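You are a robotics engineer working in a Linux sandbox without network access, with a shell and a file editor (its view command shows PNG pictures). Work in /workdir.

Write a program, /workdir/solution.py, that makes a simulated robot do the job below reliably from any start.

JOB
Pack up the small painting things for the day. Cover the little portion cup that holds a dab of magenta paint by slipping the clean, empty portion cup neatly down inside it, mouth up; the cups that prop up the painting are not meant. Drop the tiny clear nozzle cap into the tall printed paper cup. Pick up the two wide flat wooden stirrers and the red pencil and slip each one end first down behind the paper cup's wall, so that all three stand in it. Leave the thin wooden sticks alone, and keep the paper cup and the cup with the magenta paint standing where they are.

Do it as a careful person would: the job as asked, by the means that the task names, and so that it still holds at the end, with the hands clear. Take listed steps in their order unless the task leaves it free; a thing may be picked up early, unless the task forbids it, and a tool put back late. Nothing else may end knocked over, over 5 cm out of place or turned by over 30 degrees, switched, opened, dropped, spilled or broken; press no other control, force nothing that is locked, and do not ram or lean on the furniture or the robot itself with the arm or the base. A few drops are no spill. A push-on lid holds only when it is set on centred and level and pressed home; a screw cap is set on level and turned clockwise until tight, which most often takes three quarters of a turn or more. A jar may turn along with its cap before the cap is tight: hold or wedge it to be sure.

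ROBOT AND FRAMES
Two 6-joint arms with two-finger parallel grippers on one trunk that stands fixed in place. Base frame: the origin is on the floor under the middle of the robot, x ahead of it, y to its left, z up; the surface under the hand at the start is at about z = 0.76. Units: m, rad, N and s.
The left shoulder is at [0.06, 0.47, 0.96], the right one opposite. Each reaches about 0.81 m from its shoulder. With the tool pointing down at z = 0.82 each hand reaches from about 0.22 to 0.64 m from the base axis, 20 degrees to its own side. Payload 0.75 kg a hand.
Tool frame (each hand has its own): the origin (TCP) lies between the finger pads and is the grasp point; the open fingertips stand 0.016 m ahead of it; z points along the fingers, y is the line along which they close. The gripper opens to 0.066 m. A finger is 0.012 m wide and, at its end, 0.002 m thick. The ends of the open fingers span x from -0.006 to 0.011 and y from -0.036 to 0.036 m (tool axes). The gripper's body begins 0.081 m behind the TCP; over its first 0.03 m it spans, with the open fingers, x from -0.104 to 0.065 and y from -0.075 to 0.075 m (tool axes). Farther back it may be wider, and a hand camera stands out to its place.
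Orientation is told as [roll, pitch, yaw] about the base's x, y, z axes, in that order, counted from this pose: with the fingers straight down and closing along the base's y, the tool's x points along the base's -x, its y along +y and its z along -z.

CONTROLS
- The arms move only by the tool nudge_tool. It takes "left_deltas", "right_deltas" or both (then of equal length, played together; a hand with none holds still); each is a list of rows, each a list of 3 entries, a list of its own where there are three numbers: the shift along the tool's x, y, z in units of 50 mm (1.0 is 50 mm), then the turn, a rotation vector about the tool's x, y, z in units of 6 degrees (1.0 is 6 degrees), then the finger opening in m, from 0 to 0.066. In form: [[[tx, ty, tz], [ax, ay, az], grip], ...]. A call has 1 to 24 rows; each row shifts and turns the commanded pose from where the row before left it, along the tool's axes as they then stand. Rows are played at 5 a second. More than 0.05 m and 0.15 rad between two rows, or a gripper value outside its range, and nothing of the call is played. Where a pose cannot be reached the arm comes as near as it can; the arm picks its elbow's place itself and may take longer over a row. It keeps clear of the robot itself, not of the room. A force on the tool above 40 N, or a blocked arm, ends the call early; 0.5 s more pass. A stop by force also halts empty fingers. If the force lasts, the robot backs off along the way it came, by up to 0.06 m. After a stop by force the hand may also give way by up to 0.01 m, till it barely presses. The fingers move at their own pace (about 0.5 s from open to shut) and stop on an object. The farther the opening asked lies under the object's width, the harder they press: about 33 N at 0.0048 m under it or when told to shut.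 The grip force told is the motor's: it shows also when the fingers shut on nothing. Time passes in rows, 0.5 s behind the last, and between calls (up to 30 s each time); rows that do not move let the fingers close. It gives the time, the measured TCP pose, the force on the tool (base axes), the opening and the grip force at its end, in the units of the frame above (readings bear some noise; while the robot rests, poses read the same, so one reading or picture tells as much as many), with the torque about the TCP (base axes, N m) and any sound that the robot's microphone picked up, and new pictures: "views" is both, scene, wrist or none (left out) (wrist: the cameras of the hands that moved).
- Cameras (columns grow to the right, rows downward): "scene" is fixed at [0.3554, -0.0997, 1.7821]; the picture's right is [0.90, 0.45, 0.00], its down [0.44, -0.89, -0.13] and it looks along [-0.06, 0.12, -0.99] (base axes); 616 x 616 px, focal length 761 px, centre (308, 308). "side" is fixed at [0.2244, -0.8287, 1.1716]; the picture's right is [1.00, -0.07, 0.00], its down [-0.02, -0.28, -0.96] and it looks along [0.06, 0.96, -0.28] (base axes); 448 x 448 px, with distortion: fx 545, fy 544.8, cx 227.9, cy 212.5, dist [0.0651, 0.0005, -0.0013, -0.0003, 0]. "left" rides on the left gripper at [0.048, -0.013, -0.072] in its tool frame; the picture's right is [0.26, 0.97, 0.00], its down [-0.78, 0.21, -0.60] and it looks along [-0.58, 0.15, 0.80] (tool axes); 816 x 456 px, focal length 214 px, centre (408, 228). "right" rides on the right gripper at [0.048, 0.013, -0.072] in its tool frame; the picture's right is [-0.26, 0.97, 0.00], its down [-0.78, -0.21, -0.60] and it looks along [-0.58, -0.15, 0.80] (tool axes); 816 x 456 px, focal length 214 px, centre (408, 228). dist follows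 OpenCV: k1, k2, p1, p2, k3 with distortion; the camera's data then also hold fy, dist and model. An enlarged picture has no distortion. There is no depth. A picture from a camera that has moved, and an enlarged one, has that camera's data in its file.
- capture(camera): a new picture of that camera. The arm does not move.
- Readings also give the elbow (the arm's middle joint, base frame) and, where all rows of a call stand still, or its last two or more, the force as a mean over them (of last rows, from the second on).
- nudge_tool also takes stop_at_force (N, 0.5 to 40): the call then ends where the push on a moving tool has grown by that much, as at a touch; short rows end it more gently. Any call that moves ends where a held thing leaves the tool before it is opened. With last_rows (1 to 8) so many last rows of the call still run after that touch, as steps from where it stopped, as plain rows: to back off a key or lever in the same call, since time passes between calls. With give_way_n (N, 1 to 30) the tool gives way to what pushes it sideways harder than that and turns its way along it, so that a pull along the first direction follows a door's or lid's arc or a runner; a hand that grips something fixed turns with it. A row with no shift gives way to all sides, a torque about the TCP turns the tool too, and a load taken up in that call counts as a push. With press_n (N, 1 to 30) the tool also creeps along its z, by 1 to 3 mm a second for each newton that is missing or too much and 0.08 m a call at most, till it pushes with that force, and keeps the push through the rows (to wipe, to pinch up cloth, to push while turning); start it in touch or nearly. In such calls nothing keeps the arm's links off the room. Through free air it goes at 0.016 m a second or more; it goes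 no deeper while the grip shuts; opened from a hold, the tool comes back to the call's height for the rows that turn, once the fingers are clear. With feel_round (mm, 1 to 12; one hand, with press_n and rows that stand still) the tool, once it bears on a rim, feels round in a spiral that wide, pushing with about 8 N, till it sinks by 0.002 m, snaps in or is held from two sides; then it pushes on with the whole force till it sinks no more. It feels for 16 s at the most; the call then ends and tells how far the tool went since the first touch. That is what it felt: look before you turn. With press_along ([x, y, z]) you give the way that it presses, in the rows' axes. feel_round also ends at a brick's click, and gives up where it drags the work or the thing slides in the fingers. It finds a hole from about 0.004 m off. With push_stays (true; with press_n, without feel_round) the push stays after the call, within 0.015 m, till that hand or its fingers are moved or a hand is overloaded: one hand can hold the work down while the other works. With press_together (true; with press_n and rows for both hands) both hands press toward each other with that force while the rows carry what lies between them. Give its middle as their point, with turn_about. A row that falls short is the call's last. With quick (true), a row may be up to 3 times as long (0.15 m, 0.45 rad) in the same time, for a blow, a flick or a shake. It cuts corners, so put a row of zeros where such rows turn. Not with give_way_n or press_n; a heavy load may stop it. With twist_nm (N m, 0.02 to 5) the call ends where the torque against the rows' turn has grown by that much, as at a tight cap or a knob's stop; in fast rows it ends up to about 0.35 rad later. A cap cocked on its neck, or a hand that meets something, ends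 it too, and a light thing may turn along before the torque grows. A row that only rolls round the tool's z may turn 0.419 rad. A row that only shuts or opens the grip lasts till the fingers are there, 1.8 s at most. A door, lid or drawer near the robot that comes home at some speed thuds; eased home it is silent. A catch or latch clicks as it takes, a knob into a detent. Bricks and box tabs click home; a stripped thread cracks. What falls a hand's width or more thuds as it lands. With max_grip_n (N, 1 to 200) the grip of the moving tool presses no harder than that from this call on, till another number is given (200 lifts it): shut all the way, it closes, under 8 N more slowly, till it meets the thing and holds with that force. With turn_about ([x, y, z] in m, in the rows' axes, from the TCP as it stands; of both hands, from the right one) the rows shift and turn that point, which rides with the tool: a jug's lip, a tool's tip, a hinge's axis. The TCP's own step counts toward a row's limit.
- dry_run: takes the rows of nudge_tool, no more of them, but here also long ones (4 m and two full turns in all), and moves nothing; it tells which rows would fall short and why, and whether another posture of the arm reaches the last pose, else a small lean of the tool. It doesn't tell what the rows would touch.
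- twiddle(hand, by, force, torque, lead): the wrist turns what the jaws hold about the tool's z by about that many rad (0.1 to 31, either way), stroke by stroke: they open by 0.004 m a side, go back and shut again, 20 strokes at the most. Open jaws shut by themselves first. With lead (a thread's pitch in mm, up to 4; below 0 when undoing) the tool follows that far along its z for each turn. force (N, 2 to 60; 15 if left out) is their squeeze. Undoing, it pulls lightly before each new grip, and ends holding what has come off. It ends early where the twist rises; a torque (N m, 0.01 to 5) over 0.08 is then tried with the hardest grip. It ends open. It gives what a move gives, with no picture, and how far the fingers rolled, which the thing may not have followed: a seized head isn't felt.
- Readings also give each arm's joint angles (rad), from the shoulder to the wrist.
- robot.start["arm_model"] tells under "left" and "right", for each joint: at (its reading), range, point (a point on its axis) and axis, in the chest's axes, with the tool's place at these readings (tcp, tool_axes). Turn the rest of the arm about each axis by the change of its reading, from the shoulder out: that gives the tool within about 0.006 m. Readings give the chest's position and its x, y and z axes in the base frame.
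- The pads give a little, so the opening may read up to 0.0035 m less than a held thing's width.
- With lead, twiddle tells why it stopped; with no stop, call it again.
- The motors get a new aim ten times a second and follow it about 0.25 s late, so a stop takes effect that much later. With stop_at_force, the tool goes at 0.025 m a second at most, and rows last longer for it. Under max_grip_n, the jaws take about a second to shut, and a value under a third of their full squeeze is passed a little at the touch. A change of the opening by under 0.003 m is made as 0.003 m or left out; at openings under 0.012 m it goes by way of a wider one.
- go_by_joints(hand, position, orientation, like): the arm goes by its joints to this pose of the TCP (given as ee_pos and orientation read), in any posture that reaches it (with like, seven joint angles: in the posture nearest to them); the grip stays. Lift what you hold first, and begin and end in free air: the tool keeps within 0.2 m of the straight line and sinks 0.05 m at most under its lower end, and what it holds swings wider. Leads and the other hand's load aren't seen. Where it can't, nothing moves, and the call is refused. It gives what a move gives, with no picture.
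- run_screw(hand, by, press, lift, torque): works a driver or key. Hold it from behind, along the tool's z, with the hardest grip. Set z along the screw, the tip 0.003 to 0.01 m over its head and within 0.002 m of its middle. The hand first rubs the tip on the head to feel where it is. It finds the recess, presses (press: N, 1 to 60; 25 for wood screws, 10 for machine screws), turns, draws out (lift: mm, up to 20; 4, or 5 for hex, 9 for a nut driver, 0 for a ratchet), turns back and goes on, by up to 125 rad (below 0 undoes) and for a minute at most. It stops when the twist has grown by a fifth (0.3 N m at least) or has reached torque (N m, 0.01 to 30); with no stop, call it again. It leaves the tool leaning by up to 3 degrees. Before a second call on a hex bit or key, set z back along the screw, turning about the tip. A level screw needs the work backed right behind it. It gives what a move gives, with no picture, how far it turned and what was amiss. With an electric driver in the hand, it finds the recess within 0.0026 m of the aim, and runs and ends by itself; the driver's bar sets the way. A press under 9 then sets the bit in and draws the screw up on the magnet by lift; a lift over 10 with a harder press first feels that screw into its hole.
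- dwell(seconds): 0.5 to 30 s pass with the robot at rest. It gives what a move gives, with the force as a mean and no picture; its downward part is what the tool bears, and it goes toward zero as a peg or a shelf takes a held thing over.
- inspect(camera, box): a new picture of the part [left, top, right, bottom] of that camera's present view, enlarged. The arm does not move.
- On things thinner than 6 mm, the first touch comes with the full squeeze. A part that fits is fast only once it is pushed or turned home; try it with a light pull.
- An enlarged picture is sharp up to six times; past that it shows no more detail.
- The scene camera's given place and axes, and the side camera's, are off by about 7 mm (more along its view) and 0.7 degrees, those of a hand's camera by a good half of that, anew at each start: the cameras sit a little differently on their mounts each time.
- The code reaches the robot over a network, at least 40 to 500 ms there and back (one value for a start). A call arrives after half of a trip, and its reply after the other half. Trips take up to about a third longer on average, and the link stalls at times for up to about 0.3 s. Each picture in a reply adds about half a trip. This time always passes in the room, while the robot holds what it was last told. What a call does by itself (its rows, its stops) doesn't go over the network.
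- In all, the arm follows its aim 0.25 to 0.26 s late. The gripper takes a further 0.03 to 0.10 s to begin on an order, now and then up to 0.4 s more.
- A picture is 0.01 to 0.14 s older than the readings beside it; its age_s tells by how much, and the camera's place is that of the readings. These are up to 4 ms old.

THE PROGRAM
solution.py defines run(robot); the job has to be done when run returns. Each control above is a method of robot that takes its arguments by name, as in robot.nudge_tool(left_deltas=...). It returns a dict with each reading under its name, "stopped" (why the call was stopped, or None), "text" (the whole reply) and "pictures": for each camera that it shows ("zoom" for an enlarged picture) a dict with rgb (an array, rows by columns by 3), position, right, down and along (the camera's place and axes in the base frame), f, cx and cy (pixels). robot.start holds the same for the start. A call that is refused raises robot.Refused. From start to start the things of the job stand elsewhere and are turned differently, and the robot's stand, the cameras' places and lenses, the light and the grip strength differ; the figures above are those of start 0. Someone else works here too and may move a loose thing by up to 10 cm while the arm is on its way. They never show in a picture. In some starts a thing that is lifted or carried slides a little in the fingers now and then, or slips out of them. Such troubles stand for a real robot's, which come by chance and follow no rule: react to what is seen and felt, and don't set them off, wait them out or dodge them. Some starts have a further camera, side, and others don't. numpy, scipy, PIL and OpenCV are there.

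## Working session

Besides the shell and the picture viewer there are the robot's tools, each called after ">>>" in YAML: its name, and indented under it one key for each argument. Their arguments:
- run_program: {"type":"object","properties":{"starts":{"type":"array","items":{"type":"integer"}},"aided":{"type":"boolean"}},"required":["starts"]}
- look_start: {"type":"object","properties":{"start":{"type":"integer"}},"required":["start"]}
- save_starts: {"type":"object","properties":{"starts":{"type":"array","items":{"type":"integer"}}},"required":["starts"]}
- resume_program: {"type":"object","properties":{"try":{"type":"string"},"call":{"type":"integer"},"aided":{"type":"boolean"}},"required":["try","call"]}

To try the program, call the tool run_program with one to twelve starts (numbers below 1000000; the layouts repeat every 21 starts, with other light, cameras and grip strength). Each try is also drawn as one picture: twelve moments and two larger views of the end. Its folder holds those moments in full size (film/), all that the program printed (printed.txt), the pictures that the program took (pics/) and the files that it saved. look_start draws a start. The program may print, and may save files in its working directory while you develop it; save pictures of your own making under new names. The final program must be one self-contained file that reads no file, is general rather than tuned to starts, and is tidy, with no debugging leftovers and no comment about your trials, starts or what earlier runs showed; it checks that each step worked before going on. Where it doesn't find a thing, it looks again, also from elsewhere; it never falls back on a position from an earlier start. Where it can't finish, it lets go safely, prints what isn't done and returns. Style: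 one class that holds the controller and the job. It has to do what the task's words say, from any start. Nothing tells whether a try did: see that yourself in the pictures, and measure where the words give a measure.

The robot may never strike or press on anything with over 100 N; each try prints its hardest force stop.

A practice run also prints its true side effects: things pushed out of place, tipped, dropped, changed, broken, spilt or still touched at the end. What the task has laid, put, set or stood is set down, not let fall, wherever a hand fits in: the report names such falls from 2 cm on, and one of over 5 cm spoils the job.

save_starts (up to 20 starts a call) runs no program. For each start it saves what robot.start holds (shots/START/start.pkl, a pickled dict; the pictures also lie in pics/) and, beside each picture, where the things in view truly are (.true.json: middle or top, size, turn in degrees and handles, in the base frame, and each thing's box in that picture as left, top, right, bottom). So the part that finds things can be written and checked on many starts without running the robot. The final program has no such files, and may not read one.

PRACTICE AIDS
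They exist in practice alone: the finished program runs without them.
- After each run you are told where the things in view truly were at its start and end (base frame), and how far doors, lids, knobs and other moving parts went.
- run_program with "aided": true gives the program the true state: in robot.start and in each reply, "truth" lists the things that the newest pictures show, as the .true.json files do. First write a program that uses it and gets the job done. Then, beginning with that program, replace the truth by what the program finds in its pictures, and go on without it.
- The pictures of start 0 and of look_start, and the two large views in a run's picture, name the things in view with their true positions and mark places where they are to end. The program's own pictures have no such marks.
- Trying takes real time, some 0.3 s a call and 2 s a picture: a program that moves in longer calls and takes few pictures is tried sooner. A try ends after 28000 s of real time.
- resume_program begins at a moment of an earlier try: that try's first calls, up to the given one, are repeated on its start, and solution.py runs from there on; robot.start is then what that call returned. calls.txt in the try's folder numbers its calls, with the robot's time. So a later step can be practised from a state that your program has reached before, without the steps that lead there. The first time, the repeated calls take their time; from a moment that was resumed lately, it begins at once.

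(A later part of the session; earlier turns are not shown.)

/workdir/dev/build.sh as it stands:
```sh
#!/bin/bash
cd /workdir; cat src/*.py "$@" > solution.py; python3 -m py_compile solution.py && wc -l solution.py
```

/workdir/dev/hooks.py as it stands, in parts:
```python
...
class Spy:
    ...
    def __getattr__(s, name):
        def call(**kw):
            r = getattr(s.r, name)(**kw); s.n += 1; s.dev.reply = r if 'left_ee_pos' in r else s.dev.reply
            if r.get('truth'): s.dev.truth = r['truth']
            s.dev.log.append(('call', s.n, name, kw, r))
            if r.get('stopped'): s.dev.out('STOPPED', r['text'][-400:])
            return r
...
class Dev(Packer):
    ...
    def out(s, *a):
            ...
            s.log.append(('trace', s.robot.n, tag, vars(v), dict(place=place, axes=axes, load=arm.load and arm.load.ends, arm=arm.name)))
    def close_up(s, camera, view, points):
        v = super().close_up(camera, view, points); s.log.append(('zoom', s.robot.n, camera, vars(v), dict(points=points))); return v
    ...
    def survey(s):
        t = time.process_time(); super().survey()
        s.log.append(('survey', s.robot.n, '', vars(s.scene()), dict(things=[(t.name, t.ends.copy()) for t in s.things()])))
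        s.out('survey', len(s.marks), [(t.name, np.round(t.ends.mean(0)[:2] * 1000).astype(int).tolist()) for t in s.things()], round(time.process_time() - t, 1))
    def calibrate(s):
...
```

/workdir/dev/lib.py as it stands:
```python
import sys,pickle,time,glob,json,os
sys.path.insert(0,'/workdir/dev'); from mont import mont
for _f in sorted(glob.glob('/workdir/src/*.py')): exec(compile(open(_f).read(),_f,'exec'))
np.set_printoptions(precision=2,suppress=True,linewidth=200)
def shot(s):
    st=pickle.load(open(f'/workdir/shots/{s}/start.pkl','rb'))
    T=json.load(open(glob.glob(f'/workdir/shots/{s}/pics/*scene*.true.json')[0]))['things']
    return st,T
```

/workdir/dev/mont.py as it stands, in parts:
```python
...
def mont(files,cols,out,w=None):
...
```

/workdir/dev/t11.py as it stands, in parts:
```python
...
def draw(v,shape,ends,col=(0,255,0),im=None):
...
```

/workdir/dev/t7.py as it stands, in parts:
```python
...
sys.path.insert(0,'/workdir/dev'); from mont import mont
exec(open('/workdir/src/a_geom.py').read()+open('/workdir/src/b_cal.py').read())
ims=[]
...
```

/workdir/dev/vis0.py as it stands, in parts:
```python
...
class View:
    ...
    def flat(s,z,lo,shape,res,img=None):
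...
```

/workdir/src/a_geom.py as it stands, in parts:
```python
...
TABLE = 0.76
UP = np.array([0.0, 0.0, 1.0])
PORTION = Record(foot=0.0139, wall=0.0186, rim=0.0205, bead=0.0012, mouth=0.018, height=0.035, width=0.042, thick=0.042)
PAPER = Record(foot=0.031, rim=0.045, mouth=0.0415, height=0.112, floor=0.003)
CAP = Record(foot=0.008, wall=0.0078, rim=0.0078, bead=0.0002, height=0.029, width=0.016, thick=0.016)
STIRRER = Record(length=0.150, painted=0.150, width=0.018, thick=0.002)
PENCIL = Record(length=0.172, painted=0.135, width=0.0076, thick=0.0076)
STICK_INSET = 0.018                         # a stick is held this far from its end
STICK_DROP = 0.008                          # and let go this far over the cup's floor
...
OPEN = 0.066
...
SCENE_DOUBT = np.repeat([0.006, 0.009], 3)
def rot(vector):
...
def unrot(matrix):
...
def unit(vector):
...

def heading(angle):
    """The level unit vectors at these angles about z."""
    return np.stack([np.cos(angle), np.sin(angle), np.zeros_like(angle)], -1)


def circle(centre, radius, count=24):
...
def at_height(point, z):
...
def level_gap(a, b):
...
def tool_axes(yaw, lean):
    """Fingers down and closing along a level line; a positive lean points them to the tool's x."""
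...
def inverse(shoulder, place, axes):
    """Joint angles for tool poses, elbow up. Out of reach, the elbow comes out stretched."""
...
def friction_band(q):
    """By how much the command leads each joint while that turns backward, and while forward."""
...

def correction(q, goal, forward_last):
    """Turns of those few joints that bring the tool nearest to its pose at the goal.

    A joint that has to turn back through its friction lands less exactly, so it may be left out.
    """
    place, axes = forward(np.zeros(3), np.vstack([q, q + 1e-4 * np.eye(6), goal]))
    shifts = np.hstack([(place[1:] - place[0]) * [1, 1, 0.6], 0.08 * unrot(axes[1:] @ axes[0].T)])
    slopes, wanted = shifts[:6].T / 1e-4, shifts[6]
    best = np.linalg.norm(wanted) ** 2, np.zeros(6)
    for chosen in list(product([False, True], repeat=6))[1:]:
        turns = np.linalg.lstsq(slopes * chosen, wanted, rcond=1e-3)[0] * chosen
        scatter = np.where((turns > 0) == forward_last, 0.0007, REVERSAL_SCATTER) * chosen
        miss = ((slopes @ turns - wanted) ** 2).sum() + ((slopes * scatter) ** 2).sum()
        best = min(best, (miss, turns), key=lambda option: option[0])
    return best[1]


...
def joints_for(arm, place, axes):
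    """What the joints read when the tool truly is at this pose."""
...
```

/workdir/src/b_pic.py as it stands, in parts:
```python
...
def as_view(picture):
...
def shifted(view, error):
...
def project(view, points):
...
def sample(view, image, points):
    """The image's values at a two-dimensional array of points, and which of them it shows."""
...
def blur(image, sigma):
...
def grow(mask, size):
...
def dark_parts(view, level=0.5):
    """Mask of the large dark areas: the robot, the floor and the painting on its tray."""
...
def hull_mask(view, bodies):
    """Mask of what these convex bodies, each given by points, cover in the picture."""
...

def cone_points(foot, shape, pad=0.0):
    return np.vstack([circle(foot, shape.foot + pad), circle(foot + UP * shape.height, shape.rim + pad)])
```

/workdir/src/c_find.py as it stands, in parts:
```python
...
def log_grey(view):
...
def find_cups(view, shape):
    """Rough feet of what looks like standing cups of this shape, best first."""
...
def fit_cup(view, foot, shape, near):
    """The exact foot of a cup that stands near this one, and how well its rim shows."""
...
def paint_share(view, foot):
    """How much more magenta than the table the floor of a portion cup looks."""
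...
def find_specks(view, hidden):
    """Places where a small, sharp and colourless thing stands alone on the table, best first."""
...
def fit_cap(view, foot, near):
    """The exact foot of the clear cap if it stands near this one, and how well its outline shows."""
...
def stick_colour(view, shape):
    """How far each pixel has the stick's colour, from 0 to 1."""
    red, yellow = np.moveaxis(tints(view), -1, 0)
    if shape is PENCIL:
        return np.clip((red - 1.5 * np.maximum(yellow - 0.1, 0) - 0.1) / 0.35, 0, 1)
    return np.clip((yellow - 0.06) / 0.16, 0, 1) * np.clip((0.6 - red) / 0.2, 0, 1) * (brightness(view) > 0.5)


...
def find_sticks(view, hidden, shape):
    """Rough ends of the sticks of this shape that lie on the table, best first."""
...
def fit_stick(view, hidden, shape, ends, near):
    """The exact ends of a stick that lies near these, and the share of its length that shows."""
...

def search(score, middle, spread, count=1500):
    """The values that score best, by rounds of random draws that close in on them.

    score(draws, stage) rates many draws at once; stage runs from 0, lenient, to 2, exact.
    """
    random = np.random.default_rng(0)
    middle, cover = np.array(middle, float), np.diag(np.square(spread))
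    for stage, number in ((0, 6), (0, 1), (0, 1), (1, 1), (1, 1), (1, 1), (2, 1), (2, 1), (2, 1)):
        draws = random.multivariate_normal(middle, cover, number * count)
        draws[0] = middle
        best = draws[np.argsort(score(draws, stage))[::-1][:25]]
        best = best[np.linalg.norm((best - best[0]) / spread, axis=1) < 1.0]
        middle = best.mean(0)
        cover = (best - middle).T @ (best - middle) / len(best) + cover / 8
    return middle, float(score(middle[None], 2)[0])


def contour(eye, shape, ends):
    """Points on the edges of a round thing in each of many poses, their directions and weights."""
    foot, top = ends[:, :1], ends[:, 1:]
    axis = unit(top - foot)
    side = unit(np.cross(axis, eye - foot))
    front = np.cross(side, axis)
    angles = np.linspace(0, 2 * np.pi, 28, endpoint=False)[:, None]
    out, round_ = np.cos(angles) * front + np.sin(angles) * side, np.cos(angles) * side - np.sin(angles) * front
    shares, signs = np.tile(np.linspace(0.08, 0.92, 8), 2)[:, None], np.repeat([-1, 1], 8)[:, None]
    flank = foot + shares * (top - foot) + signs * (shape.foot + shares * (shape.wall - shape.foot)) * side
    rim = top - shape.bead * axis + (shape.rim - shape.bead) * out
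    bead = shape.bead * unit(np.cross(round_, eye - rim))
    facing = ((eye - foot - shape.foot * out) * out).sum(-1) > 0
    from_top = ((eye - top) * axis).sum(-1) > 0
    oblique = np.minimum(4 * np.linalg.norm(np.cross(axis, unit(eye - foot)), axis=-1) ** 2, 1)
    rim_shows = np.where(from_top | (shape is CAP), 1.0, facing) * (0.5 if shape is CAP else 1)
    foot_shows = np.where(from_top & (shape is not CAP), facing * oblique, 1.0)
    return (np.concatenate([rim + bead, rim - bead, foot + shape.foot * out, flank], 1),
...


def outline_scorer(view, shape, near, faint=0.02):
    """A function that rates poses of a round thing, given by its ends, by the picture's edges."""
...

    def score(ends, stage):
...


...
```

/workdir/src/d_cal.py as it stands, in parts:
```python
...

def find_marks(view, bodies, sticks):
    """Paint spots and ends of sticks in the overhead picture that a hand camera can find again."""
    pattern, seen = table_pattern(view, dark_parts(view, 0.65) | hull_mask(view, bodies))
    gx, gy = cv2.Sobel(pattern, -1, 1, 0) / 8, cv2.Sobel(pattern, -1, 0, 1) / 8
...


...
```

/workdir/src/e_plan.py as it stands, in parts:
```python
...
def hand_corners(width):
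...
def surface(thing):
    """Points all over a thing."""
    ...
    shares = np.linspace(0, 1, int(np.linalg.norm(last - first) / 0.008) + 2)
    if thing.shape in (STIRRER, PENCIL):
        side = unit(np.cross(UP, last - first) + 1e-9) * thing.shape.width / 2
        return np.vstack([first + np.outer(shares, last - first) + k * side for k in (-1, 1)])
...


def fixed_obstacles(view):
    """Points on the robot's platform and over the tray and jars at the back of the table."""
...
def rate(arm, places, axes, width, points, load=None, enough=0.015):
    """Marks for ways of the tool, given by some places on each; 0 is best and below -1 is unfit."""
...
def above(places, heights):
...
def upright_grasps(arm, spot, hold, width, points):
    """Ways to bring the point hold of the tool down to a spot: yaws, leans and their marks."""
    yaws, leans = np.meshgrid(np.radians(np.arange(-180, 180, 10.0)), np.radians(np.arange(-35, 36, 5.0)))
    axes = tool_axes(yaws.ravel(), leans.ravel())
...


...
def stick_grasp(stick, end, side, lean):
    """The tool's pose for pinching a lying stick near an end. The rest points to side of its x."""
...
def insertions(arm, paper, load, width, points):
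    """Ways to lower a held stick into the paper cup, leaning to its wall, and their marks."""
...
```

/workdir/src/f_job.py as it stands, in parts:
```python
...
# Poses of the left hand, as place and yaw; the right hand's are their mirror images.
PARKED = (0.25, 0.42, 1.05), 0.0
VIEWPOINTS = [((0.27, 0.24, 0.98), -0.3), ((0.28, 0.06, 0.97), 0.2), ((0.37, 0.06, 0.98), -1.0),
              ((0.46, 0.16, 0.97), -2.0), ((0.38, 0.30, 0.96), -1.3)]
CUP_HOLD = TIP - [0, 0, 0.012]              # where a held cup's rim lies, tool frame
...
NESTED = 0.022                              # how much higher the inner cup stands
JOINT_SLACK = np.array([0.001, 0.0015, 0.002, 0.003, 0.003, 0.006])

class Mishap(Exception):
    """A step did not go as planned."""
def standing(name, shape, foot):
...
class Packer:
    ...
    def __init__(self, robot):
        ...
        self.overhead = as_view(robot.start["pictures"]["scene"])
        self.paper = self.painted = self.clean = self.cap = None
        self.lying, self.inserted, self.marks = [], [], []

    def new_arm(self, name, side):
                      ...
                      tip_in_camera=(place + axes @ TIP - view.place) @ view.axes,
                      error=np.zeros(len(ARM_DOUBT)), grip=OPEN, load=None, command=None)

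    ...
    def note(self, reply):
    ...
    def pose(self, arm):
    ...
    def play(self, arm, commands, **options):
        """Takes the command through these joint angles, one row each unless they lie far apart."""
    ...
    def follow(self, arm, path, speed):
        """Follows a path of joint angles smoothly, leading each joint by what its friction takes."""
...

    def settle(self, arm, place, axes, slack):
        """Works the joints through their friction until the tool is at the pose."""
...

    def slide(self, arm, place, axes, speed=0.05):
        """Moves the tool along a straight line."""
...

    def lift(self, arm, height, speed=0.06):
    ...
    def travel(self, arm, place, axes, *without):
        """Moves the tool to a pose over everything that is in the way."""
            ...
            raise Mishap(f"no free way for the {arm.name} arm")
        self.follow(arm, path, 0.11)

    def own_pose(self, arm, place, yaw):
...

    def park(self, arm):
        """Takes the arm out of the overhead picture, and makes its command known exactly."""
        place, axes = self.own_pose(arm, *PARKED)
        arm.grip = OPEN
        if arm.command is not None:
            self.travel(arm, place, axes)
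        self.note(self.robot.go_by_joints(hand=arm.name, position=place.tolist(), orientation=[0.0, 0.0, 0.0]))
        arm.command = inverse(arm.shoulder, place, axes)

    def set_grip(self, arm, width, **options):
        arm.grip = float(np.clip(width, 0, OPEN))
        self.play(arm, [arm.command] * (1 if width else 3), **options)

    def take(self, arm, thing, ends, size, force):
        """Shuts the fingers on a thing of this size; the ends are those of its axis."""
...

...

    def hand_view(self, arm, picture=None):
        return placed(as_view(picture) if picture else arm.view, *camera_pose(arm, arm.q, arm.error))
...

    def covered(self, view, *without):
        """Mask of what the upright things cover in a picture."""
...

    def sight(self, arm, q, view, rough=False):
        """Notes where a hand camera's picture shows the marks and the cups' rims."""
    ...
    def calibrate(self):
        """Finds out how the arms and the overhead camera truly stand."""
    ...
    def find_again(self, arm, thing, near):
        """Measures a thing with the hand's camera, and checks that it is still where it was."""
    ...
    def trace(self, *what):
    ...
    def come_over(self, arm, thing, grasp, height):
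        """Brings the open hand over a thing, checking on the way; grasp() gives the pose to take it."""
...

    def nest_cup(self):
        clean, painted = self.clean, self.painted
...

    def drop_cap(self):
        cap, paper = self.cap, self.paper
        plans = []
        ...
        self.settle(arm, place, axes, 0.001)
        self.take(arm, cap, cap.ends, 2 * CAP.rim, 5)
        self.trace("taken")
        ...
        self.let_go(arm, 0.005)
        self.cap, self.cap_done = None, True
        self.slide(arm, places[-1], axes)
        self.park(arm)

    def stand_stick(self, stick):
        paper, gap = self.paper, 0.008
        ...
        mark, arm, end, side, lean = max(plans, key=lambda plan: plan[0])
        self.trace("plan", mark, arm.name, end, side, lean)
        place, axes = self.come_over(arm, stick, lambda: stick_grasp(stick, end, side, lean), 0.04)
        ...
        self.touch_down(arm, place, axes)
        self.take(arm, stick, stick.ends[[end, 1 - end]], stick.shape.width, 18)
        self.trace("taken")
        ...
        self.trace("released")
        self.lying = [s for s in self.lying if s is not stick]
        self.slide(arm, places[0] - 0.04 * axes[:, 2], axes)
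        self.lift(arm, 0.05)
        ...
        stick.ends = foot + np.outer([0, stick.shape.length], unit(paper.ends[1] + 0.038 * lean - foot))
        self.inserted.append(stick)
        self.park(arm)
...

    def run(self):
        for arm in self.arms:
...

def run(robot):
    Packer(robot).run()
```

View /workdir/dev/v.png

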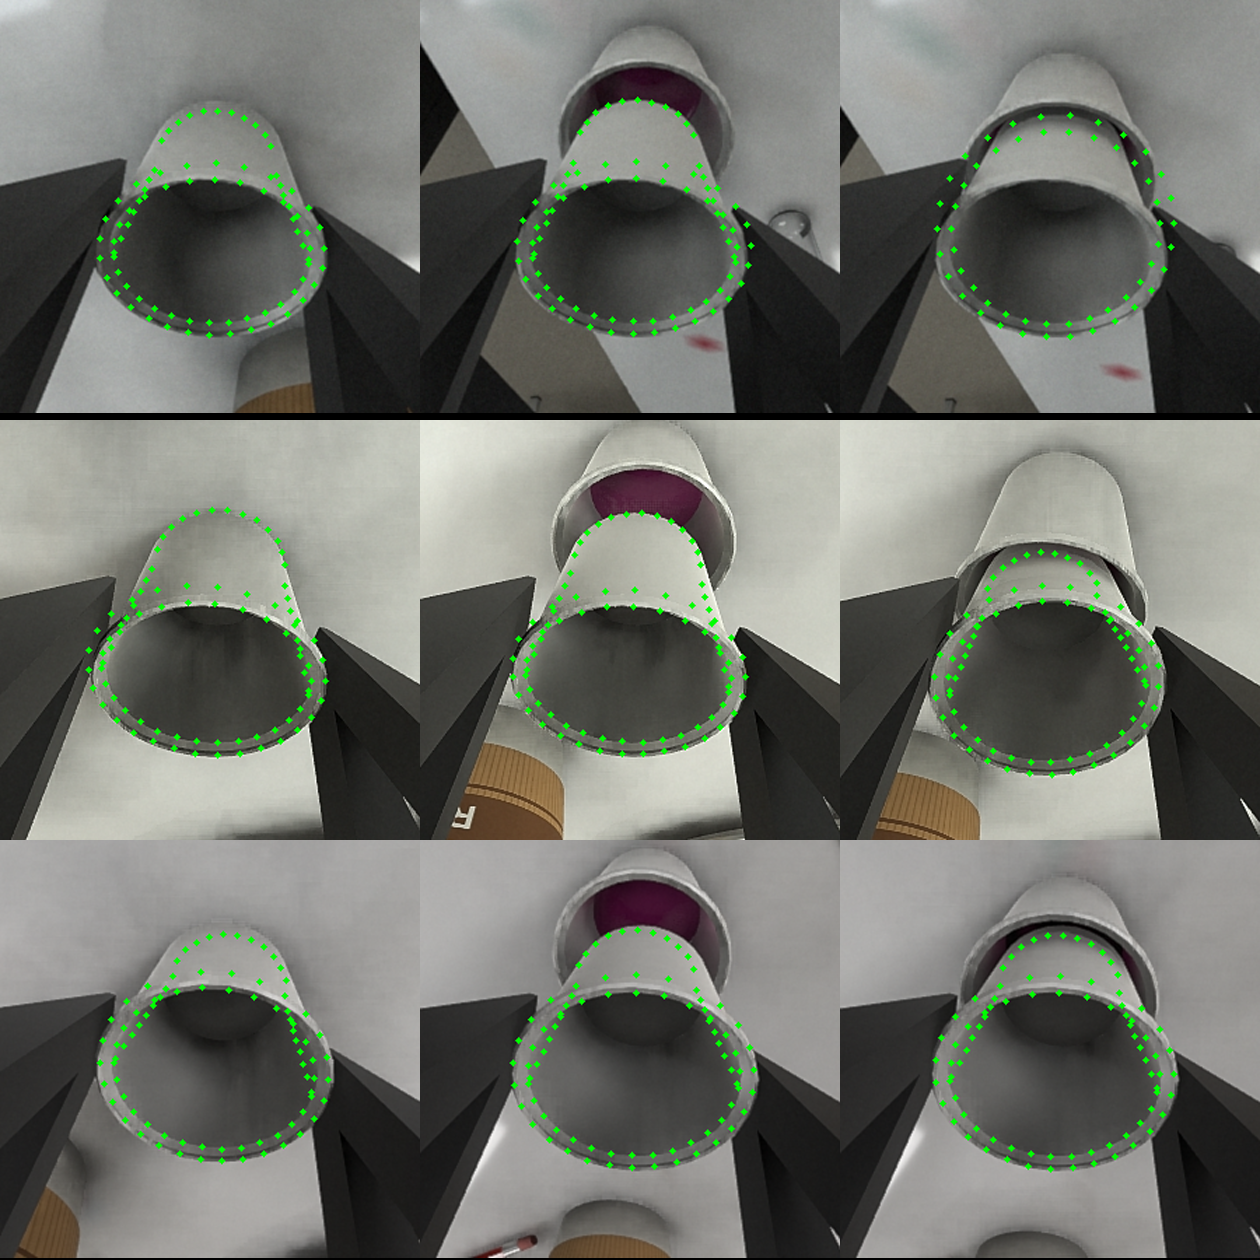

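```bash
cd /workdir; python3 - <<'E'
p='src/c_find.py'; s=open(p).read()
i=s.index('def search('); j=s.index('def contour('); k=s.index('def outline_scorer(')
search='''def search(score, size, count=1200):
    """The values that score best, by rounds of random draws that close in on them.

    score(draws, stage) rates many draws at once; stage runs from 0, lenient, to 2, exact.
    Each value is expected to be 0, give or take 1.
    """
    random = np.random.default_rng(0)
    middle, cover = np.zeros(size), np.eye(size)
    for stage, number in ((0, 5), (0, 1), (0, 1), (1, 1), (1, 1), (1, 1), (2, 1), (2, 1), (2, 1)):
        draws = random.multivariate_normal(middle, cover, number * count)
        draws[0] = middle
        best = draws[np.argsort(0.01 * (draws ** 2).sum(1) - score(draws, stage))[:25]]
        best = best[np.linalg.norm(best - best[0], axis=1) < 1.5]
        middle = best.mean(0)
        cover = (best - middle).T @ (best - middle) / len(best) + cover / 8
    return middle


def fit_pose(scorer, ends, axes, spread):
    """The ends near these that the scorer rates best, and their score.

    spread tells how far the second end may shift along the axes, and the thing turn about them.
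    """
    def moved(draws):
        shifts, turns = (part @ axes.T for part in np.hsplit(draws * spread, 2))
        return ends[1] + shifts[:, None] + (ends - ends[1]) @ rot(turns).swapaxes(1, 2)
    best = moved(search(lambda draws, stage: scorer(moved(draws), stage), 6)[None])
    return best[0], float(scorer(best, 2)[0])


'''
tail='''def outline_scorer(view, hidden, shape, near, faint=0.02):
    """A function that rates poses of a round thing, given by its ends, by the picture's edges."""
    scale = view.f * 0.001 / ((near - view.place) @ view.axes[:, 2])
    grey = blur(log_grey(view), max(0.15 * scale, 0.7))
    slope = (cv2.Sobel(grey, -1, 1, 0) + 1j * cv2.Sobel(grey, -1, 0, 1)) / 8 * scale
    field = (slope / np.hypot(abs(slope), faint)) ** 2 * ~hidden
    field = np.dstack([field.real, field.imag]).astype(np.float32)
    fields = [blur(field, spread * scale) for spread in (0.9, 0.4, 0.15)]

    def score(ends, stage):
        points, ways, weights = contour(view.place, shape, ends)
        values, seen = sample(view, fields[stage], points)
        way = (project(view, points + 0.0002 * ways) - project(view, points)) @ [1, 1j]
        fits = -((values @ [1, -1j]) * (way / (abs(way) + 1e-9)) ** 2).real
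        return (fits * seen * weights).sum(1) / weights.sum(1)
    return score
'''
open(p,'w').write(s[:i]+search+s[j:k]+tail)
E
cat > dev/t13.py <<'E'
src=open('/workdir/dev/t11.py').read().split("if __name__")[0]; exec(src)
def outline(thing, pad):
    return np.vstack([circle(end, radius + pad) for end, radius in zip(thing.ends, (thing.shape.foot, thing.shape.rim))])
ims=[]
for s in (2,3,4,6,8):
    L=pickle.load(open(f'/workdir/runs/011_start{s}/log.pkl','rb')); k=0; painted=None
    for kind,n,name,kw,r in L:
        if kind=='survey' and n<40: painted=[e for nm,e in r['things'] if 'paint' in nm][0]
        if kind=='trace' and r['load'] is not None and np.linalg.norm(r['load'][1]-r['load'][0])>0.03 and n<66 and name in('beside','lower'):
            k+=1
            if k>2: continue
            v=Record(**kw); t0=time.time(); R=r['axes']; ld=r['load'].copy(); ld[:,1]=0; no=np.zeros(v.rgb.shape[:2],bool)
            e,sc=fit_pose(outline_scorer(v,no,PORTION,r['place']),r['place']+ld@R.T,R,[0.002,0.0003,0.002,0.005,0.08,0]); d=((e-r['place'])@R-ld)*1e3
            hid=hull_mask(v,[outline(Record(ends=e,shape=PORTION),0.001)])
            if k==1: f,s0=fit_cup(v,painted[0],PORTION,0.006); painted=painted+f-painted[0]
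            e2,sc2=fit_pose(outline_scorer(v,hid,PORTION,painted[1]),painted,np.eye(3),[0.002,0.002,0.0007,0,0,0])
            print(s,n,name,round(sc,2),'foot',d[0],'top',d[1],'| lower',round(sc2,2),(e2-painted)[1]@R*1e3,'offset',(e[0]-e2[1])@R*1e3,round(time.time()-t0,1))
            if s in(3,8,2):
                im=draw(v,PORTION,e); im=draw(v,PORTION,e2,(0,0,255),im); c=project(v,r['place']).astype(int); ims.append(im[max(c[1]-240,0):c[1]+90,c[0]-150:c[0]+150])
mont(ims,3,'/workdir/dev/v.png',400)
E
python3 dev/t13.py
```

```text
2 50 beside 0.7 foot [-1.83 -0.05  0.9 ] top [-1.1  -0.02  0.78] | lower 0.69 [-0.46  0.28 -0.19] offset [-23.67  -2.32  -5.51] 1.4
2 53 lower 0.7 foot [-1.26 -0.02  0.5 ] top [-1.03 -0.04  0.46] | lower 0.53 [0.13 0.47 0.13] offset [-1.85 -1.2  -4.25] 1.1
3 50 beside 0.67 foot [-2.05 -0.02 -0.02] top [-1.28 -0.07 -0.21] | lower 0.67 [-0.46  0.21 -0.16] offset [-25.09  -1.35  -5.31] 1.2
3 54 lower 0.72 foot [-1.7  -0.05 -0.34] top [-1.07 -0.1  -0.5 ] | lower 0.45 [ 0.48 -0.1  -0.31] offset [-3.23 -0.66 -5.16] 1.1
4 49 beside 0.74 foot [-0.86  0.03  0.14] top [-0.57  0.    0.12] | lower 0.68 [-0.34  0.05 -0.15] offset [-23.16  -1.3  -11.22] 1.2
4 55 lower 0.74 foot [-0.51 -0.05 -0.11] top [-0.49 -0.05 -0.11] | lower 0.47 [0.14 0.33 0.09] offset [-1.2  -0.85 -5.31] 1.1
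6 51 beside 0.71 foot [ 0.15 -0.13  0.45] top [ 0.33 -0.15  0.4 ] | lower 0.69 [-0.58  0.14 -0.31] offset [-23.03   1.06  -6.97] 1.2
6 58 lower 0.7 foot [ 0.31 -0.09  0.43] top [ 0.43 -0.09  0.4 ] | lower 0.45 [ 0.15  0.42 -0.08] offset [-0.53 -0.53 -4.8 ] 1.0
8 53 beside 0.74 foot [-1.21 -0.06 -2.2 ] top [-0.45 -0.04 -2.32] | lower 0.71 [-0.44  0.02 -0.3 ] offset [-23.04  -0.63  -9.  ] 1.2
8 56 lower 0.76 foot [-1.13 -0.04 -2.41] top [-0.39 -0.03 -2.53] | lower 0.5 [ 1.15  0.21 -0.12] offset [-3.03  1.06 -8.13] 1.0
```

View /workdir/dev/v.png

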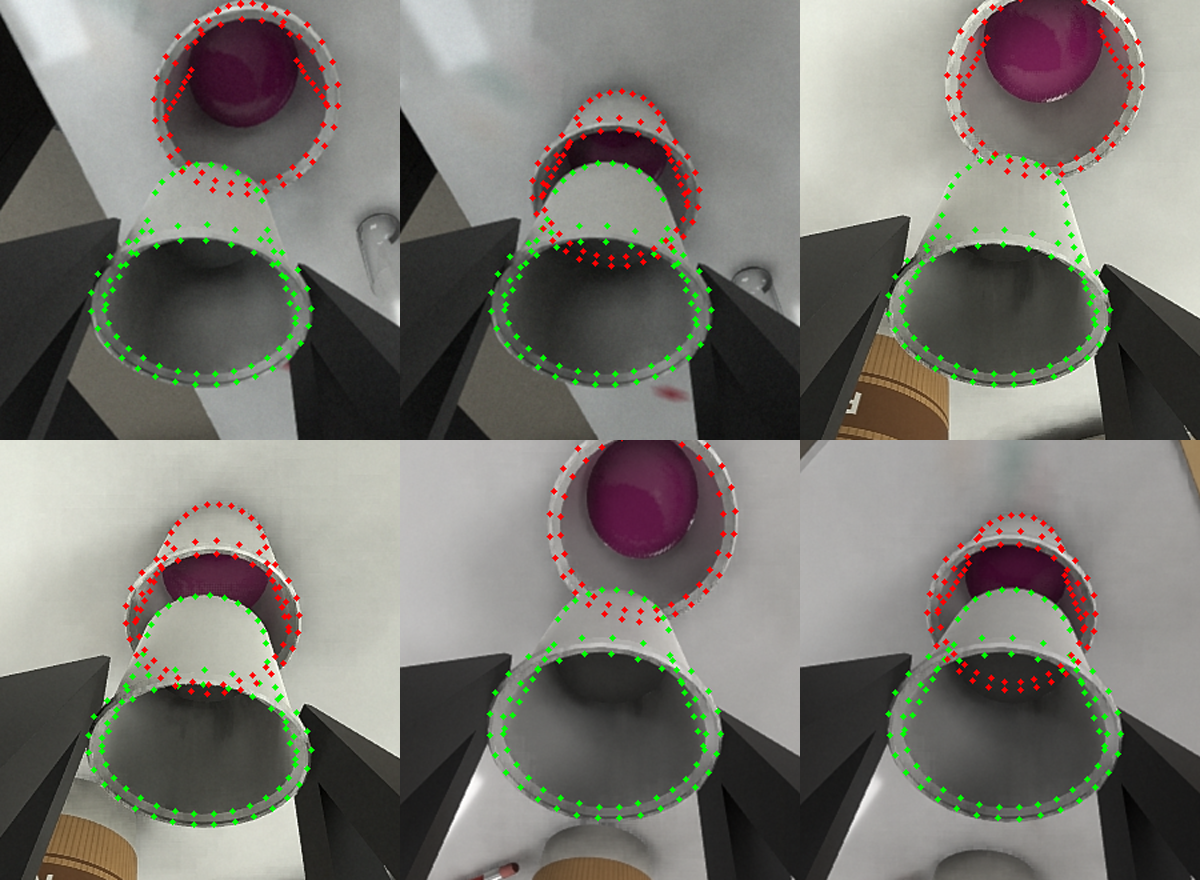

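```bash
cd /workdir; cp -r src dev/src_v1; python3 - <<'E'
p='src/f_job.py'; s=open(p).read()
def between(a,b): 
    i=s.index(a); return s[i:s.index(b,i)]
s=s.replace('PARKED = (0.25, 0.42, 1.05), 0.0','PARKED = (0.25, 0.42, 1.05), -0.9')
s=s.replace('''JOINT_SLACK =''','''ATTEMPTS = 5
JOINT_SLACK =''')
s=s.replace('''        self.paper = self.painted = self.clean = self.cap = None
        self.lying, self.inserted, self.marks = [], [], []
''','''        self.fixed = self.marks = self.rims = None
        self.loose = []                     # the things that stand or lie on the table
        self.packed = []                    # those that are where they belong
''')
s=s.replace('grip=OPEN, load=None, command=None)','grip=OPEN, load=None, command=None, cruise=None)')
s=s.replace(between('    def settle(','    def slide('),'''    def settle(self, arm, place, axes, slack, upright=0.6):
        """Works the joints through their friction until the tool is at the pose.

        upright is the weight of a miss in height.
        """
        goal, weights = joints_for(arm, place, axes), np.array([1, 1, upright, 0.08, 0.08, 0.08])
        low, high = friction_band(goal)
        for _ in range(5):
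            now, now_axes = self.pose(arm)
            lead = arm.command - arm.q
            turns = correction(arm.q, goal, lead > (low + high) / 2, weights)
            if np.linalg.norm(weights * np.r_[place - now, unrot(now_axes.T @ axes)]) < slack or not turns.any():
                break
            spare = 0.12 * (high - low)
            lead = np.where(turns > 0, np.maximum(lead, high - spare), np.minimum(lead, low + spare))
            lead = np.clip(lead, low - 0.02, high + 0.02)
            self.play(arm, [np.where(turns != 0, arm.q + turns + lead, arm.command)] * 2)

''')
s=s.replace('''        self.follow(arm, path, 0.11)
''','''        arm.cruise = place[2]
        self.follow(arm, path, 0.11)
''')
s=s.replace(between('    def park(','    def set_grip('),'''    def park(self, arm):
        """Takes the arm out of the overhead picture, and makes its command known exactly."""
        place, axes = self.own_pose(arm, *PARKED)
        arm.grip = OPEN
        if arm.command is not None:
            self.travel(arm, place, axes)
        self.note(self.robot.go_by_joints(hand=arm.name, position=place.tolist(),
                                          orientation=[0.0, 0.0, PARKED[1] * arm.side]))
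        arm.command, arm.cruise = inverse(arm.shoulder, place, axes), None

''')
s=s.replace(between('    def take(','    def hand_view('),'''    def take(self, arm, thing, ends, force):
        """Shuts the fingers on a thing; the ends are those of its axis."""
        self.set_grip(arm, 0, max_grip_n=force)
        if not thing.shape.width - 0.0055 < arm.width < thing.shape.width + 0.004:
            raise Mishap(f"the fingers missed the {thing.name}")
        place, axes = self.pose(arm)
        ends = (ends - place) @ axes
        ends[:, 1] = 0
        arm.load = Record(thing=thing, shape=thing.shape, ends=ends, size=arm.width, origin=(place, axes))

    def holds(self, arm):
        return arm.load is not None and arm.width > arm.load.size - 0.004

    def check_load(self, arm):
        if not self.holds(arm):
            raise Mishap(f"the {arm.load.thing.name} slipped out")

    def let_go(self, arm, gap):
        self.set_grip(arm, arm.width + 2 * gap)
        arm.load = None

    def withdraw(self, arm):
        """Backs the hand out of whatever it was doing, puts back what it holds, and parks it."""
        if not self.holds(arm):
            self.let_go(arm, 0.006)
        self.lift(arm, max(arm.cruise - self.pose(arm)[0][2], 0.0) if arm.cruise < 0.98 else 0.0, 0.04)
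        if self.holds(arm):
            place, axes = arm.load.origin
            self.travel(arm, place + UP * 0.07, axes)
            self.slide(arm, place + UP * 0.003, axes, 0.03)
            self.let_go(arm, 0.006)
            self.lift(arm, 0.07)
        self.park(arm)

    # ---- seeing

    def things(self, *without):
        held = [arm.load.thing for arm in self.arms if arm.load]
        return [t for t in self.loose + self.packed if not any(t is other for other in (*without, *held))]

    def obstacles(self, *without):
        return np.vstack([self.fixed] + [surface(thing) for thing in self.things(*without)])

    def scene(self):
        return shifted(self.overhead, self.error[:len(SCENE_DOUBT)])

''')
s=s.replace(between('    def covered(','    def sight('),'''    def covered(self, view, pad=0.003):
        """Mask of what the things cover in a picture, but for sticks that lie flat."""
        return hull_mask(view, [outline(thing, pad) for thing in self.things() if not is_flat(thing)])

    def add(self, thing):
        """Notes a thing that a picture shows, unless it is known already."""
        middle = thing.ends.mean(0)
        if not any(level_gap(middle, other.ends.mean(0)) < 0.02 and other.shape is thing.shape or
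                   level_gap(middle, other.ends[0]) < PAPER.foot and other.shape is PAPER for other in self.things()):
            self.loose.append(thing)

    def named(self, name):
        return [thing for thing in self.loose if thing.name == name]

    def count(self, name):
        return sum(thing.name == name for thing in self.packed)

    def spot(self, camera, view):
        """Notes the things of the job that a picture shows."""
        for foot in find_cups(view, PAPER)[:0 if self.named(PAPER_CUP) else 1]:
            self.add(standing(PAPER_CUP, PAPER, fit_cup(view, foot, PAPER, 0.004)[0]))
        for foot in find_cups(view, PORTION):
            foot, score = fit_cup(view, foot, PORTION, 0.003)
            if score > 0.85:
                self.add(standing(PAINT_CUP if paint_share(view, foot) > 0.12 else CLEAN_CUP, PORTION, foot))
        hidden = self.covered(view)
        for name, shape in ((WIDE_STIRRER, STIRRER), (RED_PENCIL, PENCIL)):
            for ends in find_sticks(view, hidden, shape):
                ends, score = fit_stick(view, hidden, shape, ends, 0.008)
                if score > 0.3:
                    self.add(Record(name=name, shape=shape, ends=ends))
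        hidden = hull_mask(view, [outline(thing, 0.004) for thing in self.things()]) | grow(dark_parts(view, 0.65), 2)
        for foot in find_specks(view, hidden)[:5]:
            if self.named(NOZZLE_CAP) or self.count(NOZZLE_CAP):
                break
            foot, score = fit_cap(self.close_up(camera, view, outline(standing("", CAP, foot), 0.02)), foot, 0.012)
            if score > 0.55:
                self.add(standing(NOZZLE_CAP, CAP, foot))

    def survey(self):
        """Finds all things anew in an overhead picture."""
        self.overhead = as_view(self.robot.capture(camera="scene")["pictures"]["scene"])
        view = self.scene()
        self.fixed = fixed_obstacles(view)
        before, self.loose = self.named(PAPER_CUP), []
        for paper in before:
            foot, score = fit_cup(view, paper.ends[0], PAPER, 0.012)
            if score > 0.45:
                self.add(standing(PAPER_CUP, PAPER, foot))
        self.spot("scene", view)
        self.marks = find_marks(view, self.covered(view, 0.006), [t for t in self.loose if is_flat(t)])
        self.rims = [Record(pixel=project(view, t.ends[1]), z=t.ends[1, 2], thing=t)
                     for t in self.loose if t.shape in (PORTION, PAPER)]

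    def find(self, name):
        """The things of this name. If the overhead picture showed none, the hands look for them."""
        for arm in self.arms:
            for viewpoint in VIEWPOINTS:
                if self.named(name):
                    break
                self.travel(arm, *self.own_pose(arm, *viewpoint))
                self.spot(arm.name, self.hand_view(arm, self.robot.capture(camera=arm.name)["pictures"][arm.name]))
            if arm.cruise:
                self.park(arm)
        if not self.named(name):
            raise Mishap(f"no {name} is to be seen")
        return self.named(name)

    def pack(self, *things):
        self.loose = [thing for thing in self.loose if not any(thing is other for other in things)]
        self.packed += things

''')
s=s.replace(between('    def nest_cup(','    def drop_cap('),'''    def aim_cup(self, arm, painted):
        """Measures the held cup and the one under it in one picture; gives the pose that centres it."""
        place, axes = self.pose(arm)
        held = Record(shape=PORTION, ends=place + arm.load.ends @ axes.T)
        view = self.close_up(arm.name, self.hand_view(arm), np.vstack([outline(held, 0.012), outline(painted, 0.008)]))
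        fingers = hull_mask(view, place + hand_corners(arm.width)[:0] @ axes.T)
        held.ends, upper = fit_pose(outline_scorer(view, fingers, PORTION, place), held.ends, axes,
                                    [0.002, 0.0003, 0.002, 0.005, 0.08, 0])
        ends, lower = fit_pose(outline_scorer(view, hull_mask(view, [outline(held, 0.001)]), PORTION, painted.ends[1]),
                               painted.ends, np.eye(3), [0.002, 0.002, 0.0007, 0, 0, 0])
        self.trace("aim", upper, lower, ((held.ends - place) @ axes - arm.load.ends) * 1000, (ends - painted.ends)[1] * 1000, (held.ends[0] - ends[1]) * 1000)
        if upper < 0.45 or lower < 0.25:
            raise Mishap("the two portion cups are not where they should be")
        arm.load.ends, painted.ends = (held.ends - place) @ axes, ends
        return held.ends[0] - ends[1]

    def nest_cup(self):
        clean, painted = self.find(CLEAN_CUP)[0], self.find(PAINT_CUP)[0]
        plans = []
        for arm in self.arms:
            yaws, leans, picking = upright_grasps(arm, clean.ends[1], CUP_HOLD, OPEN, self.obstacles(clean))
            placing = upright_grasps(arm, painted.ends[1] + UP * NESTED, CUP_HOLD, OPEN, self.obstacles(clean, painted))[2]
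            turn = yaws[0, :, None] - yaws[0]
            marks = (picking - 0.6 * leans ** 2 - 0.1 * (leans > 0.2))[:, :, None] + placing[:, None] - 0.02 * turn ** 2
            i, j, k = np.unravel_index(marks.argmax(), marks.shape)
            plans.append((marks.max(), arm, tool_axes(yaws[i, j], leans[i, j]), rot(-UP * turn[j, k])))
        mark, arm, axes, turn = max(plans, key=lambda plan: plan[0])
        self.trace("plan", mark, arm.name, axes[:, 2], axes[:, 0])
        if mark < -1.8:
            raise Mishap("no hand can get at the clean cup")
        place, axes = self.come_over(arm, clean, lambda: (clean.ends[1] - axes @ CUP_HOLD, axes), 0.022)
        self.slide(arm, place, axes, 0.03)
        self.settle(arm, place, axes, 0.001)
        self.take(arm, clean, clean.ends, 4)
        self.trace("taken")
        self.lift(arm, PORTION.height + 0.012)
        self.check_load(arm)

        axes = turn @ axes
        place = painted.ends[1] - 0.02 * unit(at_height(axes[:, 0], 0)) + UP * 0.012 - axes @ arm.load.ends[0]
        self.travel(arm, place, axes)
        self.settle(arm, place, axes, 0.002)
        self.find_again(arm, painted, 0.006)
        self.aim_cup(arm, painted)
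        axes = turn_onto(axes @ (arm.load.ends[1] - arm.load.ends[0]), UP) @ axes

        def lower_to(height, slack):
            goal = painted.ends[1] + UP * height - axes @ arm.load.ends[0]
            self.slide(arm, goal, axes, 0.02)
            self.settle(arm, goal, axes, slack, upright=0.25)
            self.check_load(arm)

        lower_to(0.006, 0.001)
        self.aim_cup(arm, painted)
        for _ in range(4):
            lower_to(0.002, 0.0006)
            if np.hypot(*self.aim_cup(arm, painted)[:2]) < 0.0011:
                break
        lower_to(-0.003, 0.0012)
        lower_to(NESTED + 0.0015 - PORTION.height, 0.002)
        self.trace("lower")
        self.let_go(arm, 0.008)
        self.lift(arm, 0.03, 0.03)
        self.trace("released")
        clean.ends = painted.ends + UP * NESTED
        view = self.close_up(arm.name, self.hand_view(arm), outline(clean, 0.015))
        ends, score = fit_pose(outline_scorer(view, hull_mask(view, []), PORTION, clean.ends[1]),
                               clean.ends, np.eye(3), [0.003, 0.003, 0.003, 0.1, 0.1, 0])
        self.trace("nested", score, (ends - clean.ends) * 1000)
        self.lift(arm, 0.04)
        if score < 0.35 or np.linalg.norm(ends[1] - clean.ends[1]) > 0.008:
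            raise Mishap("the clean cup does not sit in the other")
        clean.ends = ends
        self.pack(clean, painted)
        self.park(arm)

''')
s=s.replace("cap, paper = self.cap, self.paper","cap, paper = self.find(NOZZLE_CAP)[0], self.find(PAPER_CUP)[0]")
s=s.replace("cap.ends, 2 * CAP.rim, 5)","cap.ends, 5)").replace("stick.shape.width, 18)","18)")
s=s.replace("        self.cap, self.cap_done = None, True\n        self.slide(arm, places[-1], axes)\n","        cap.ends = paper.ends[0] + np.outer([0, CAP.height], UP)\n        self.pack(cap)\n        self.slide(arm, places[-1], axes)\n        self.trace('out')\n")
s=s.replace(between('    def stand_stick(','        self.trace("plan", mark, arm.name, end'),'''    def stand_stick(self, name):
        sticks, paper, gap = self.find(name), self.find(PAPER_CUP)[0], 0.008
        width = sticks[0].shape.width + 2 * gap
        plans = []
        for stick, arm, side, lean in product(sticks, self.arms, (1, -1), np.radians([0, 12, 24])):
            picks = []
            for end in (0, 1):
                place, axes = stick_grasp(stick, end, side, lean)
                mark = rate(arm, above(place[None], [0, 0.04, 0.09]), axes[None], width, self.obstacles(stick), enough=0.008)[0]
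                picks.append((mark, end, Record(ends=(stick.ends[[end, 1 - end]] - place) @ axes, shape=stick.shape)))
            mark, end, load = max(picks, key=lambda pick: pick[0])
            if mark > -1.2:
                ways = insertions(arm, paper, load, width, self.obstacles(stick))
                plans.append((mark + ways.marks.max() - lean ** 2 - 0.05 * (side < 0), stick, arm, end, side, lean))
        if not plans:
            raise Mishap(f"no hand can get at the {name}")
        mark, stick, arm, end, side, lean = max(plans, key=lambda plan: plan[0])
''')
s=s.replace("        self.lying = [s for s in self.lying if s is not stick]\n","").replace("self.inserted.append(stick)","self.pack(stick)")
s=s.replace(between('    def run(self)','def run(robot)'),'''    def attempt(self, step, *what):
        """Tries a step; if it goes wrong, gets the hands clear. Then looks at the table anew."""
        try:
            step(*what)
        except Mishap as mishap:
            print(f"Retrying: {mishap}.")
            self.trace("MISHAP", mishap)
            for arm in self.arms:
                if arm.cruise:
                    self.withdraw(arm)
        self.survey()

    def run(self):
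        for arm in self.arms:
            self.park(arm)
        self.survey()
        self.calibrate()
        for name, number, *step in ((CLEAN_CUP, 1, self.nest_cup), (NOZZLE_CAP, 1, self.drop_cap),
                                    (WIDE_STIRRER, 2, self.stand_stick, WIDE_STIRRER),
                                    (RED_PENCIL, 1, self.stand_stick, RED_PENCIL)):
            for _ in range(ATTEMPTS * number):
                if self.count(name) < number:
                    self.attempt(*step)
            if self.count(name) < number:
                print(f"Not done: the {name} is not packed.")


''')
s=s.replace('''def outline(thing''','''def is_flat(thing):
    return thing.shape in (STIRRER, PENCIL) and thing.ends[:, 2].max() < TABLE + 0.02


def outline(thing''')
open(p,'w').write(s)

p='src/a_geom.py'; s=open(p).read()
s=s.replace('def correction(q, goal, forward_last):','def correction(q, goal, forward_last, weights):').replace("np.hstack([(place[1:] - place[0]) * [1, 1, 0.6], 0.08 * unrot(axes[1:] @ axes[0].T)])","np.hstack([place[1:] - place[0], unrot(axes[1:] @ axes[0].T)]) * weights")
s=s.replace('def heading(','''def turn_onto(a, b):
    """The least rotation that points a the way of b."""
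    axis = np.cross(unit(a), unit(b))
    return rot(unit(axis + 1e-12) * np.arctan2(np.linalg.norm(axis), unit(a) @ unit(b)))


def heading(''')
s=s.replace('STICK_INSET =','''PAINT_CUP, CLEAN_CUP, PAPER_CUP = "cup with the paint", "clean cup", "paper cup"
NOZZLE_CAP, WIDE_STIRRER, RED_PENCIL = "nozzle cap", "wide stirrer", "pencil"
STICK_INSET =''',1)
s=s.replace("width=0.042, thick=0.042","width=0.041, thick=0.041")
open(p,'w').write(s)
p='src/d_cal.py'; s=open(p).read()
s=s.replace("def find_marks(view, bodies, sticks)","def find_marks(view, hidden, sticks)").replace("dark_parts(view, 0.65) | hull_mask(view, bodies))","dark_parts(view, 0.65) | hidden)")
open(p,'w').write(s)
p='src/c_find.py'; s=open(p).read()
s=s.replace("- 0.1) / 0.35, 0, 1)","- 0.06) / 0.16, 0, 1)")
open(p,'w').write(s)
p='src/e_plan.py'; s=open(p).read()
s=s.replace("np.arange(-35, 36, 5.0)","np.arange(-45, 46, 5.0)")
s=s.replace("    if thing.shape in (STIRRER, PENCIL):\n        side","    if thing.shape in (STIRRER, PENCIL):\n        side")
open(p,'w').write(s)
p='src/b_pic.py'; s=open(p).read()
s=s[:s.index('def cone_points')]
open(p,'w').write(s)

p='dev/hooks.py'; s=open(p).read()
s=s.replace("s.dev.out('STOPPED', r['text'][-400:])","s.dev.out('STOPPED', r['stopped'])")
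s=s.replace("    def close_up(s,","""        if tag == 'over' and arm.load.shape is not CAP or tag == 'out':
            paper = s.named(PAPER_CUP)[0]; pts = np.vstack([outline(paper, 0.03), circle(place, 0.03)])
            vs = {c: vars(s.close_up(c, v, pts)) for c, v in [('scene', s.scene())] + [(a.name, s.hand_view(a)) for a in s.arms]}
            s.log.append(('held', s.robot.n, tag, vs, dict(place=place, axes=axes, load=arm.load and arm.load.ends, arm=arm.name, paper=paper.ends, truth=s.truth, name=arm.load and arm.load.thing.name)))
    def close_up(s,""")
s=s.replace("        s.out('survey'","""        if s.PICS and s.count(NOZZLE_CAP) and s.named(PAPER_CUP):
            paper = s.named(PAPER_CUP)[0]; pts = np.vstack([outline(paper, 0.01), circle(paper.ends[1] + UP * 0.06, 0.08)])
            vs = {c: vars(s.close_up(c, v, pts)) for c, v in [(a.name, s.hand_view(a)) for a in s.arms] + [('scene', s.scene())]}
            s.log.append(('cup', s.robot.n, '', vs, dict(paper=paper.ends, truth=s.truth, packed=[(t.name, t.ends) for t in s.packed])))
        s.out('survey'""")
s=s.replace("[(t.name, np.round(t.ends.mean(0)[:2] * 1000).astype(int).tolist()) for t in s.things()]","' '.join(f'{t.name[-6:]}{np.round(t.ends.mean(0)[:2] * 1000).astype(int)}' for t in s.loose)")
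open(p,'w').write(s)
E
dev/build.sh dev/hooks.py; grep -n "lean" src/e_plan.py | head; python3 - <<'E'
import pickle
L=pickle.load(open('/workdir/runs/011_start2/log.pkl','rb'))
t=[r['truth'] for k,n,name,kw,r in L if k=='call' and r.get('truth')][-1]
for x in t: print(x)
E
```

```text
1486 solution.py
82:    """Ways to bring the point hold of the tool down to a spot: yaws, leans and their marks."""
83:    yaws, leans = np.meshgrid(np.radians(np.arange(-180, 180, 10.0)), np.radians(np.arange(-45, 46, 5.0)))
84:    axes = tool_axes(yaws.ravel(), leans.ravel())
86:    return yaws, leans, marks.reshape(yaws.shape)
91:    yaws, leans, depths, backs = np.array(list(product(
94:    axes = tool_axes(yaws, leans)
95:    spots = paper.ends[1] - depths[:, None] * UP + (backs * -np.sign(leans))[:, None] * heading(yaws)
101:def stick_grasp(stick, end, side, lean):
104:    axes = tool_axes(np.arctan2(-side * way[1], -side * way[0]), side * lean)
106:    return at_height(spot, TABLE + TIP_HALF_WIDTH * abs(np.sin(lean))) - axes @ TIP, axes
{'name': 'clean portion cup', 'centre': [0.288, 0.05, 0.799], 'size': [0.042, 0.04, 0.035], 'yaw': 22.0, 'tilt': 0, 'foot_top_z': [0.782, 0.816]}
{'name': 'clean portion cup', 'centre': [0.288, 0.05, 0.777], 'size': [0.042, 0.04, 0.035], 'yaw': 72.0, 'tilt': 0, 'foot_top_z': [0.76, 0.795]}
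{'name': 'nozzle cap', 'centre': [0.414, -0.053, 0.772], 'size': [0.016, 0.015, 0.029], 'yaw': 75.0, 'tilt': 90, 'foot_top_z': [0.762, 0.783]}
{'name': 'paper cup', 'centre': [0.42, -0.06, 0.816], 'size': [0.09, 0.088, 0.112], 'yaw': -90.0, 'tilt': 0, 'foot_top_z': [0.76, 0.872]}
{'name': 'wide stirrer', 'centre': [0.417, -0.043, 0.831], 'size': [0.15, 0.018, 0.002], 'yaw': -104.0, 'tilt': 119, 'foot_top_z': [0.764, 0.898]}
{'name': 'wide stirrer', 'centre': [0.443, -0.076, 0.836], 'size': [0.15, 0.018, 0.002], 'yaw': -5.0, 'tilt': 71, 'foot_top_z': [0.764, 0.908]}
{'name': 'pencil', 'centre': [0.387, -0.054, 0.85], 'size': [0.172, 0.008, 0.008], 'yaw': 153.0, 'tilt': 100, 'foot_top_z': [0.764, 0.935]}
{'name': 'lid', 'centre': [0.55, -0.45, 0.842], 'size': [0.054, 0.054, 0.015], 'yaw': -90.0, 'tilt': 0, 'foot_top_z': [0.834, 0.849]}
{'name': 'black paint tub', 'centre': [0.55, -0.45, 0.803], 'size': [0.064, 0.064, 0.086], 'yaw': -90.0, 'tilt': 0, 'foot_top_z': [0.76, 0.846]}
```

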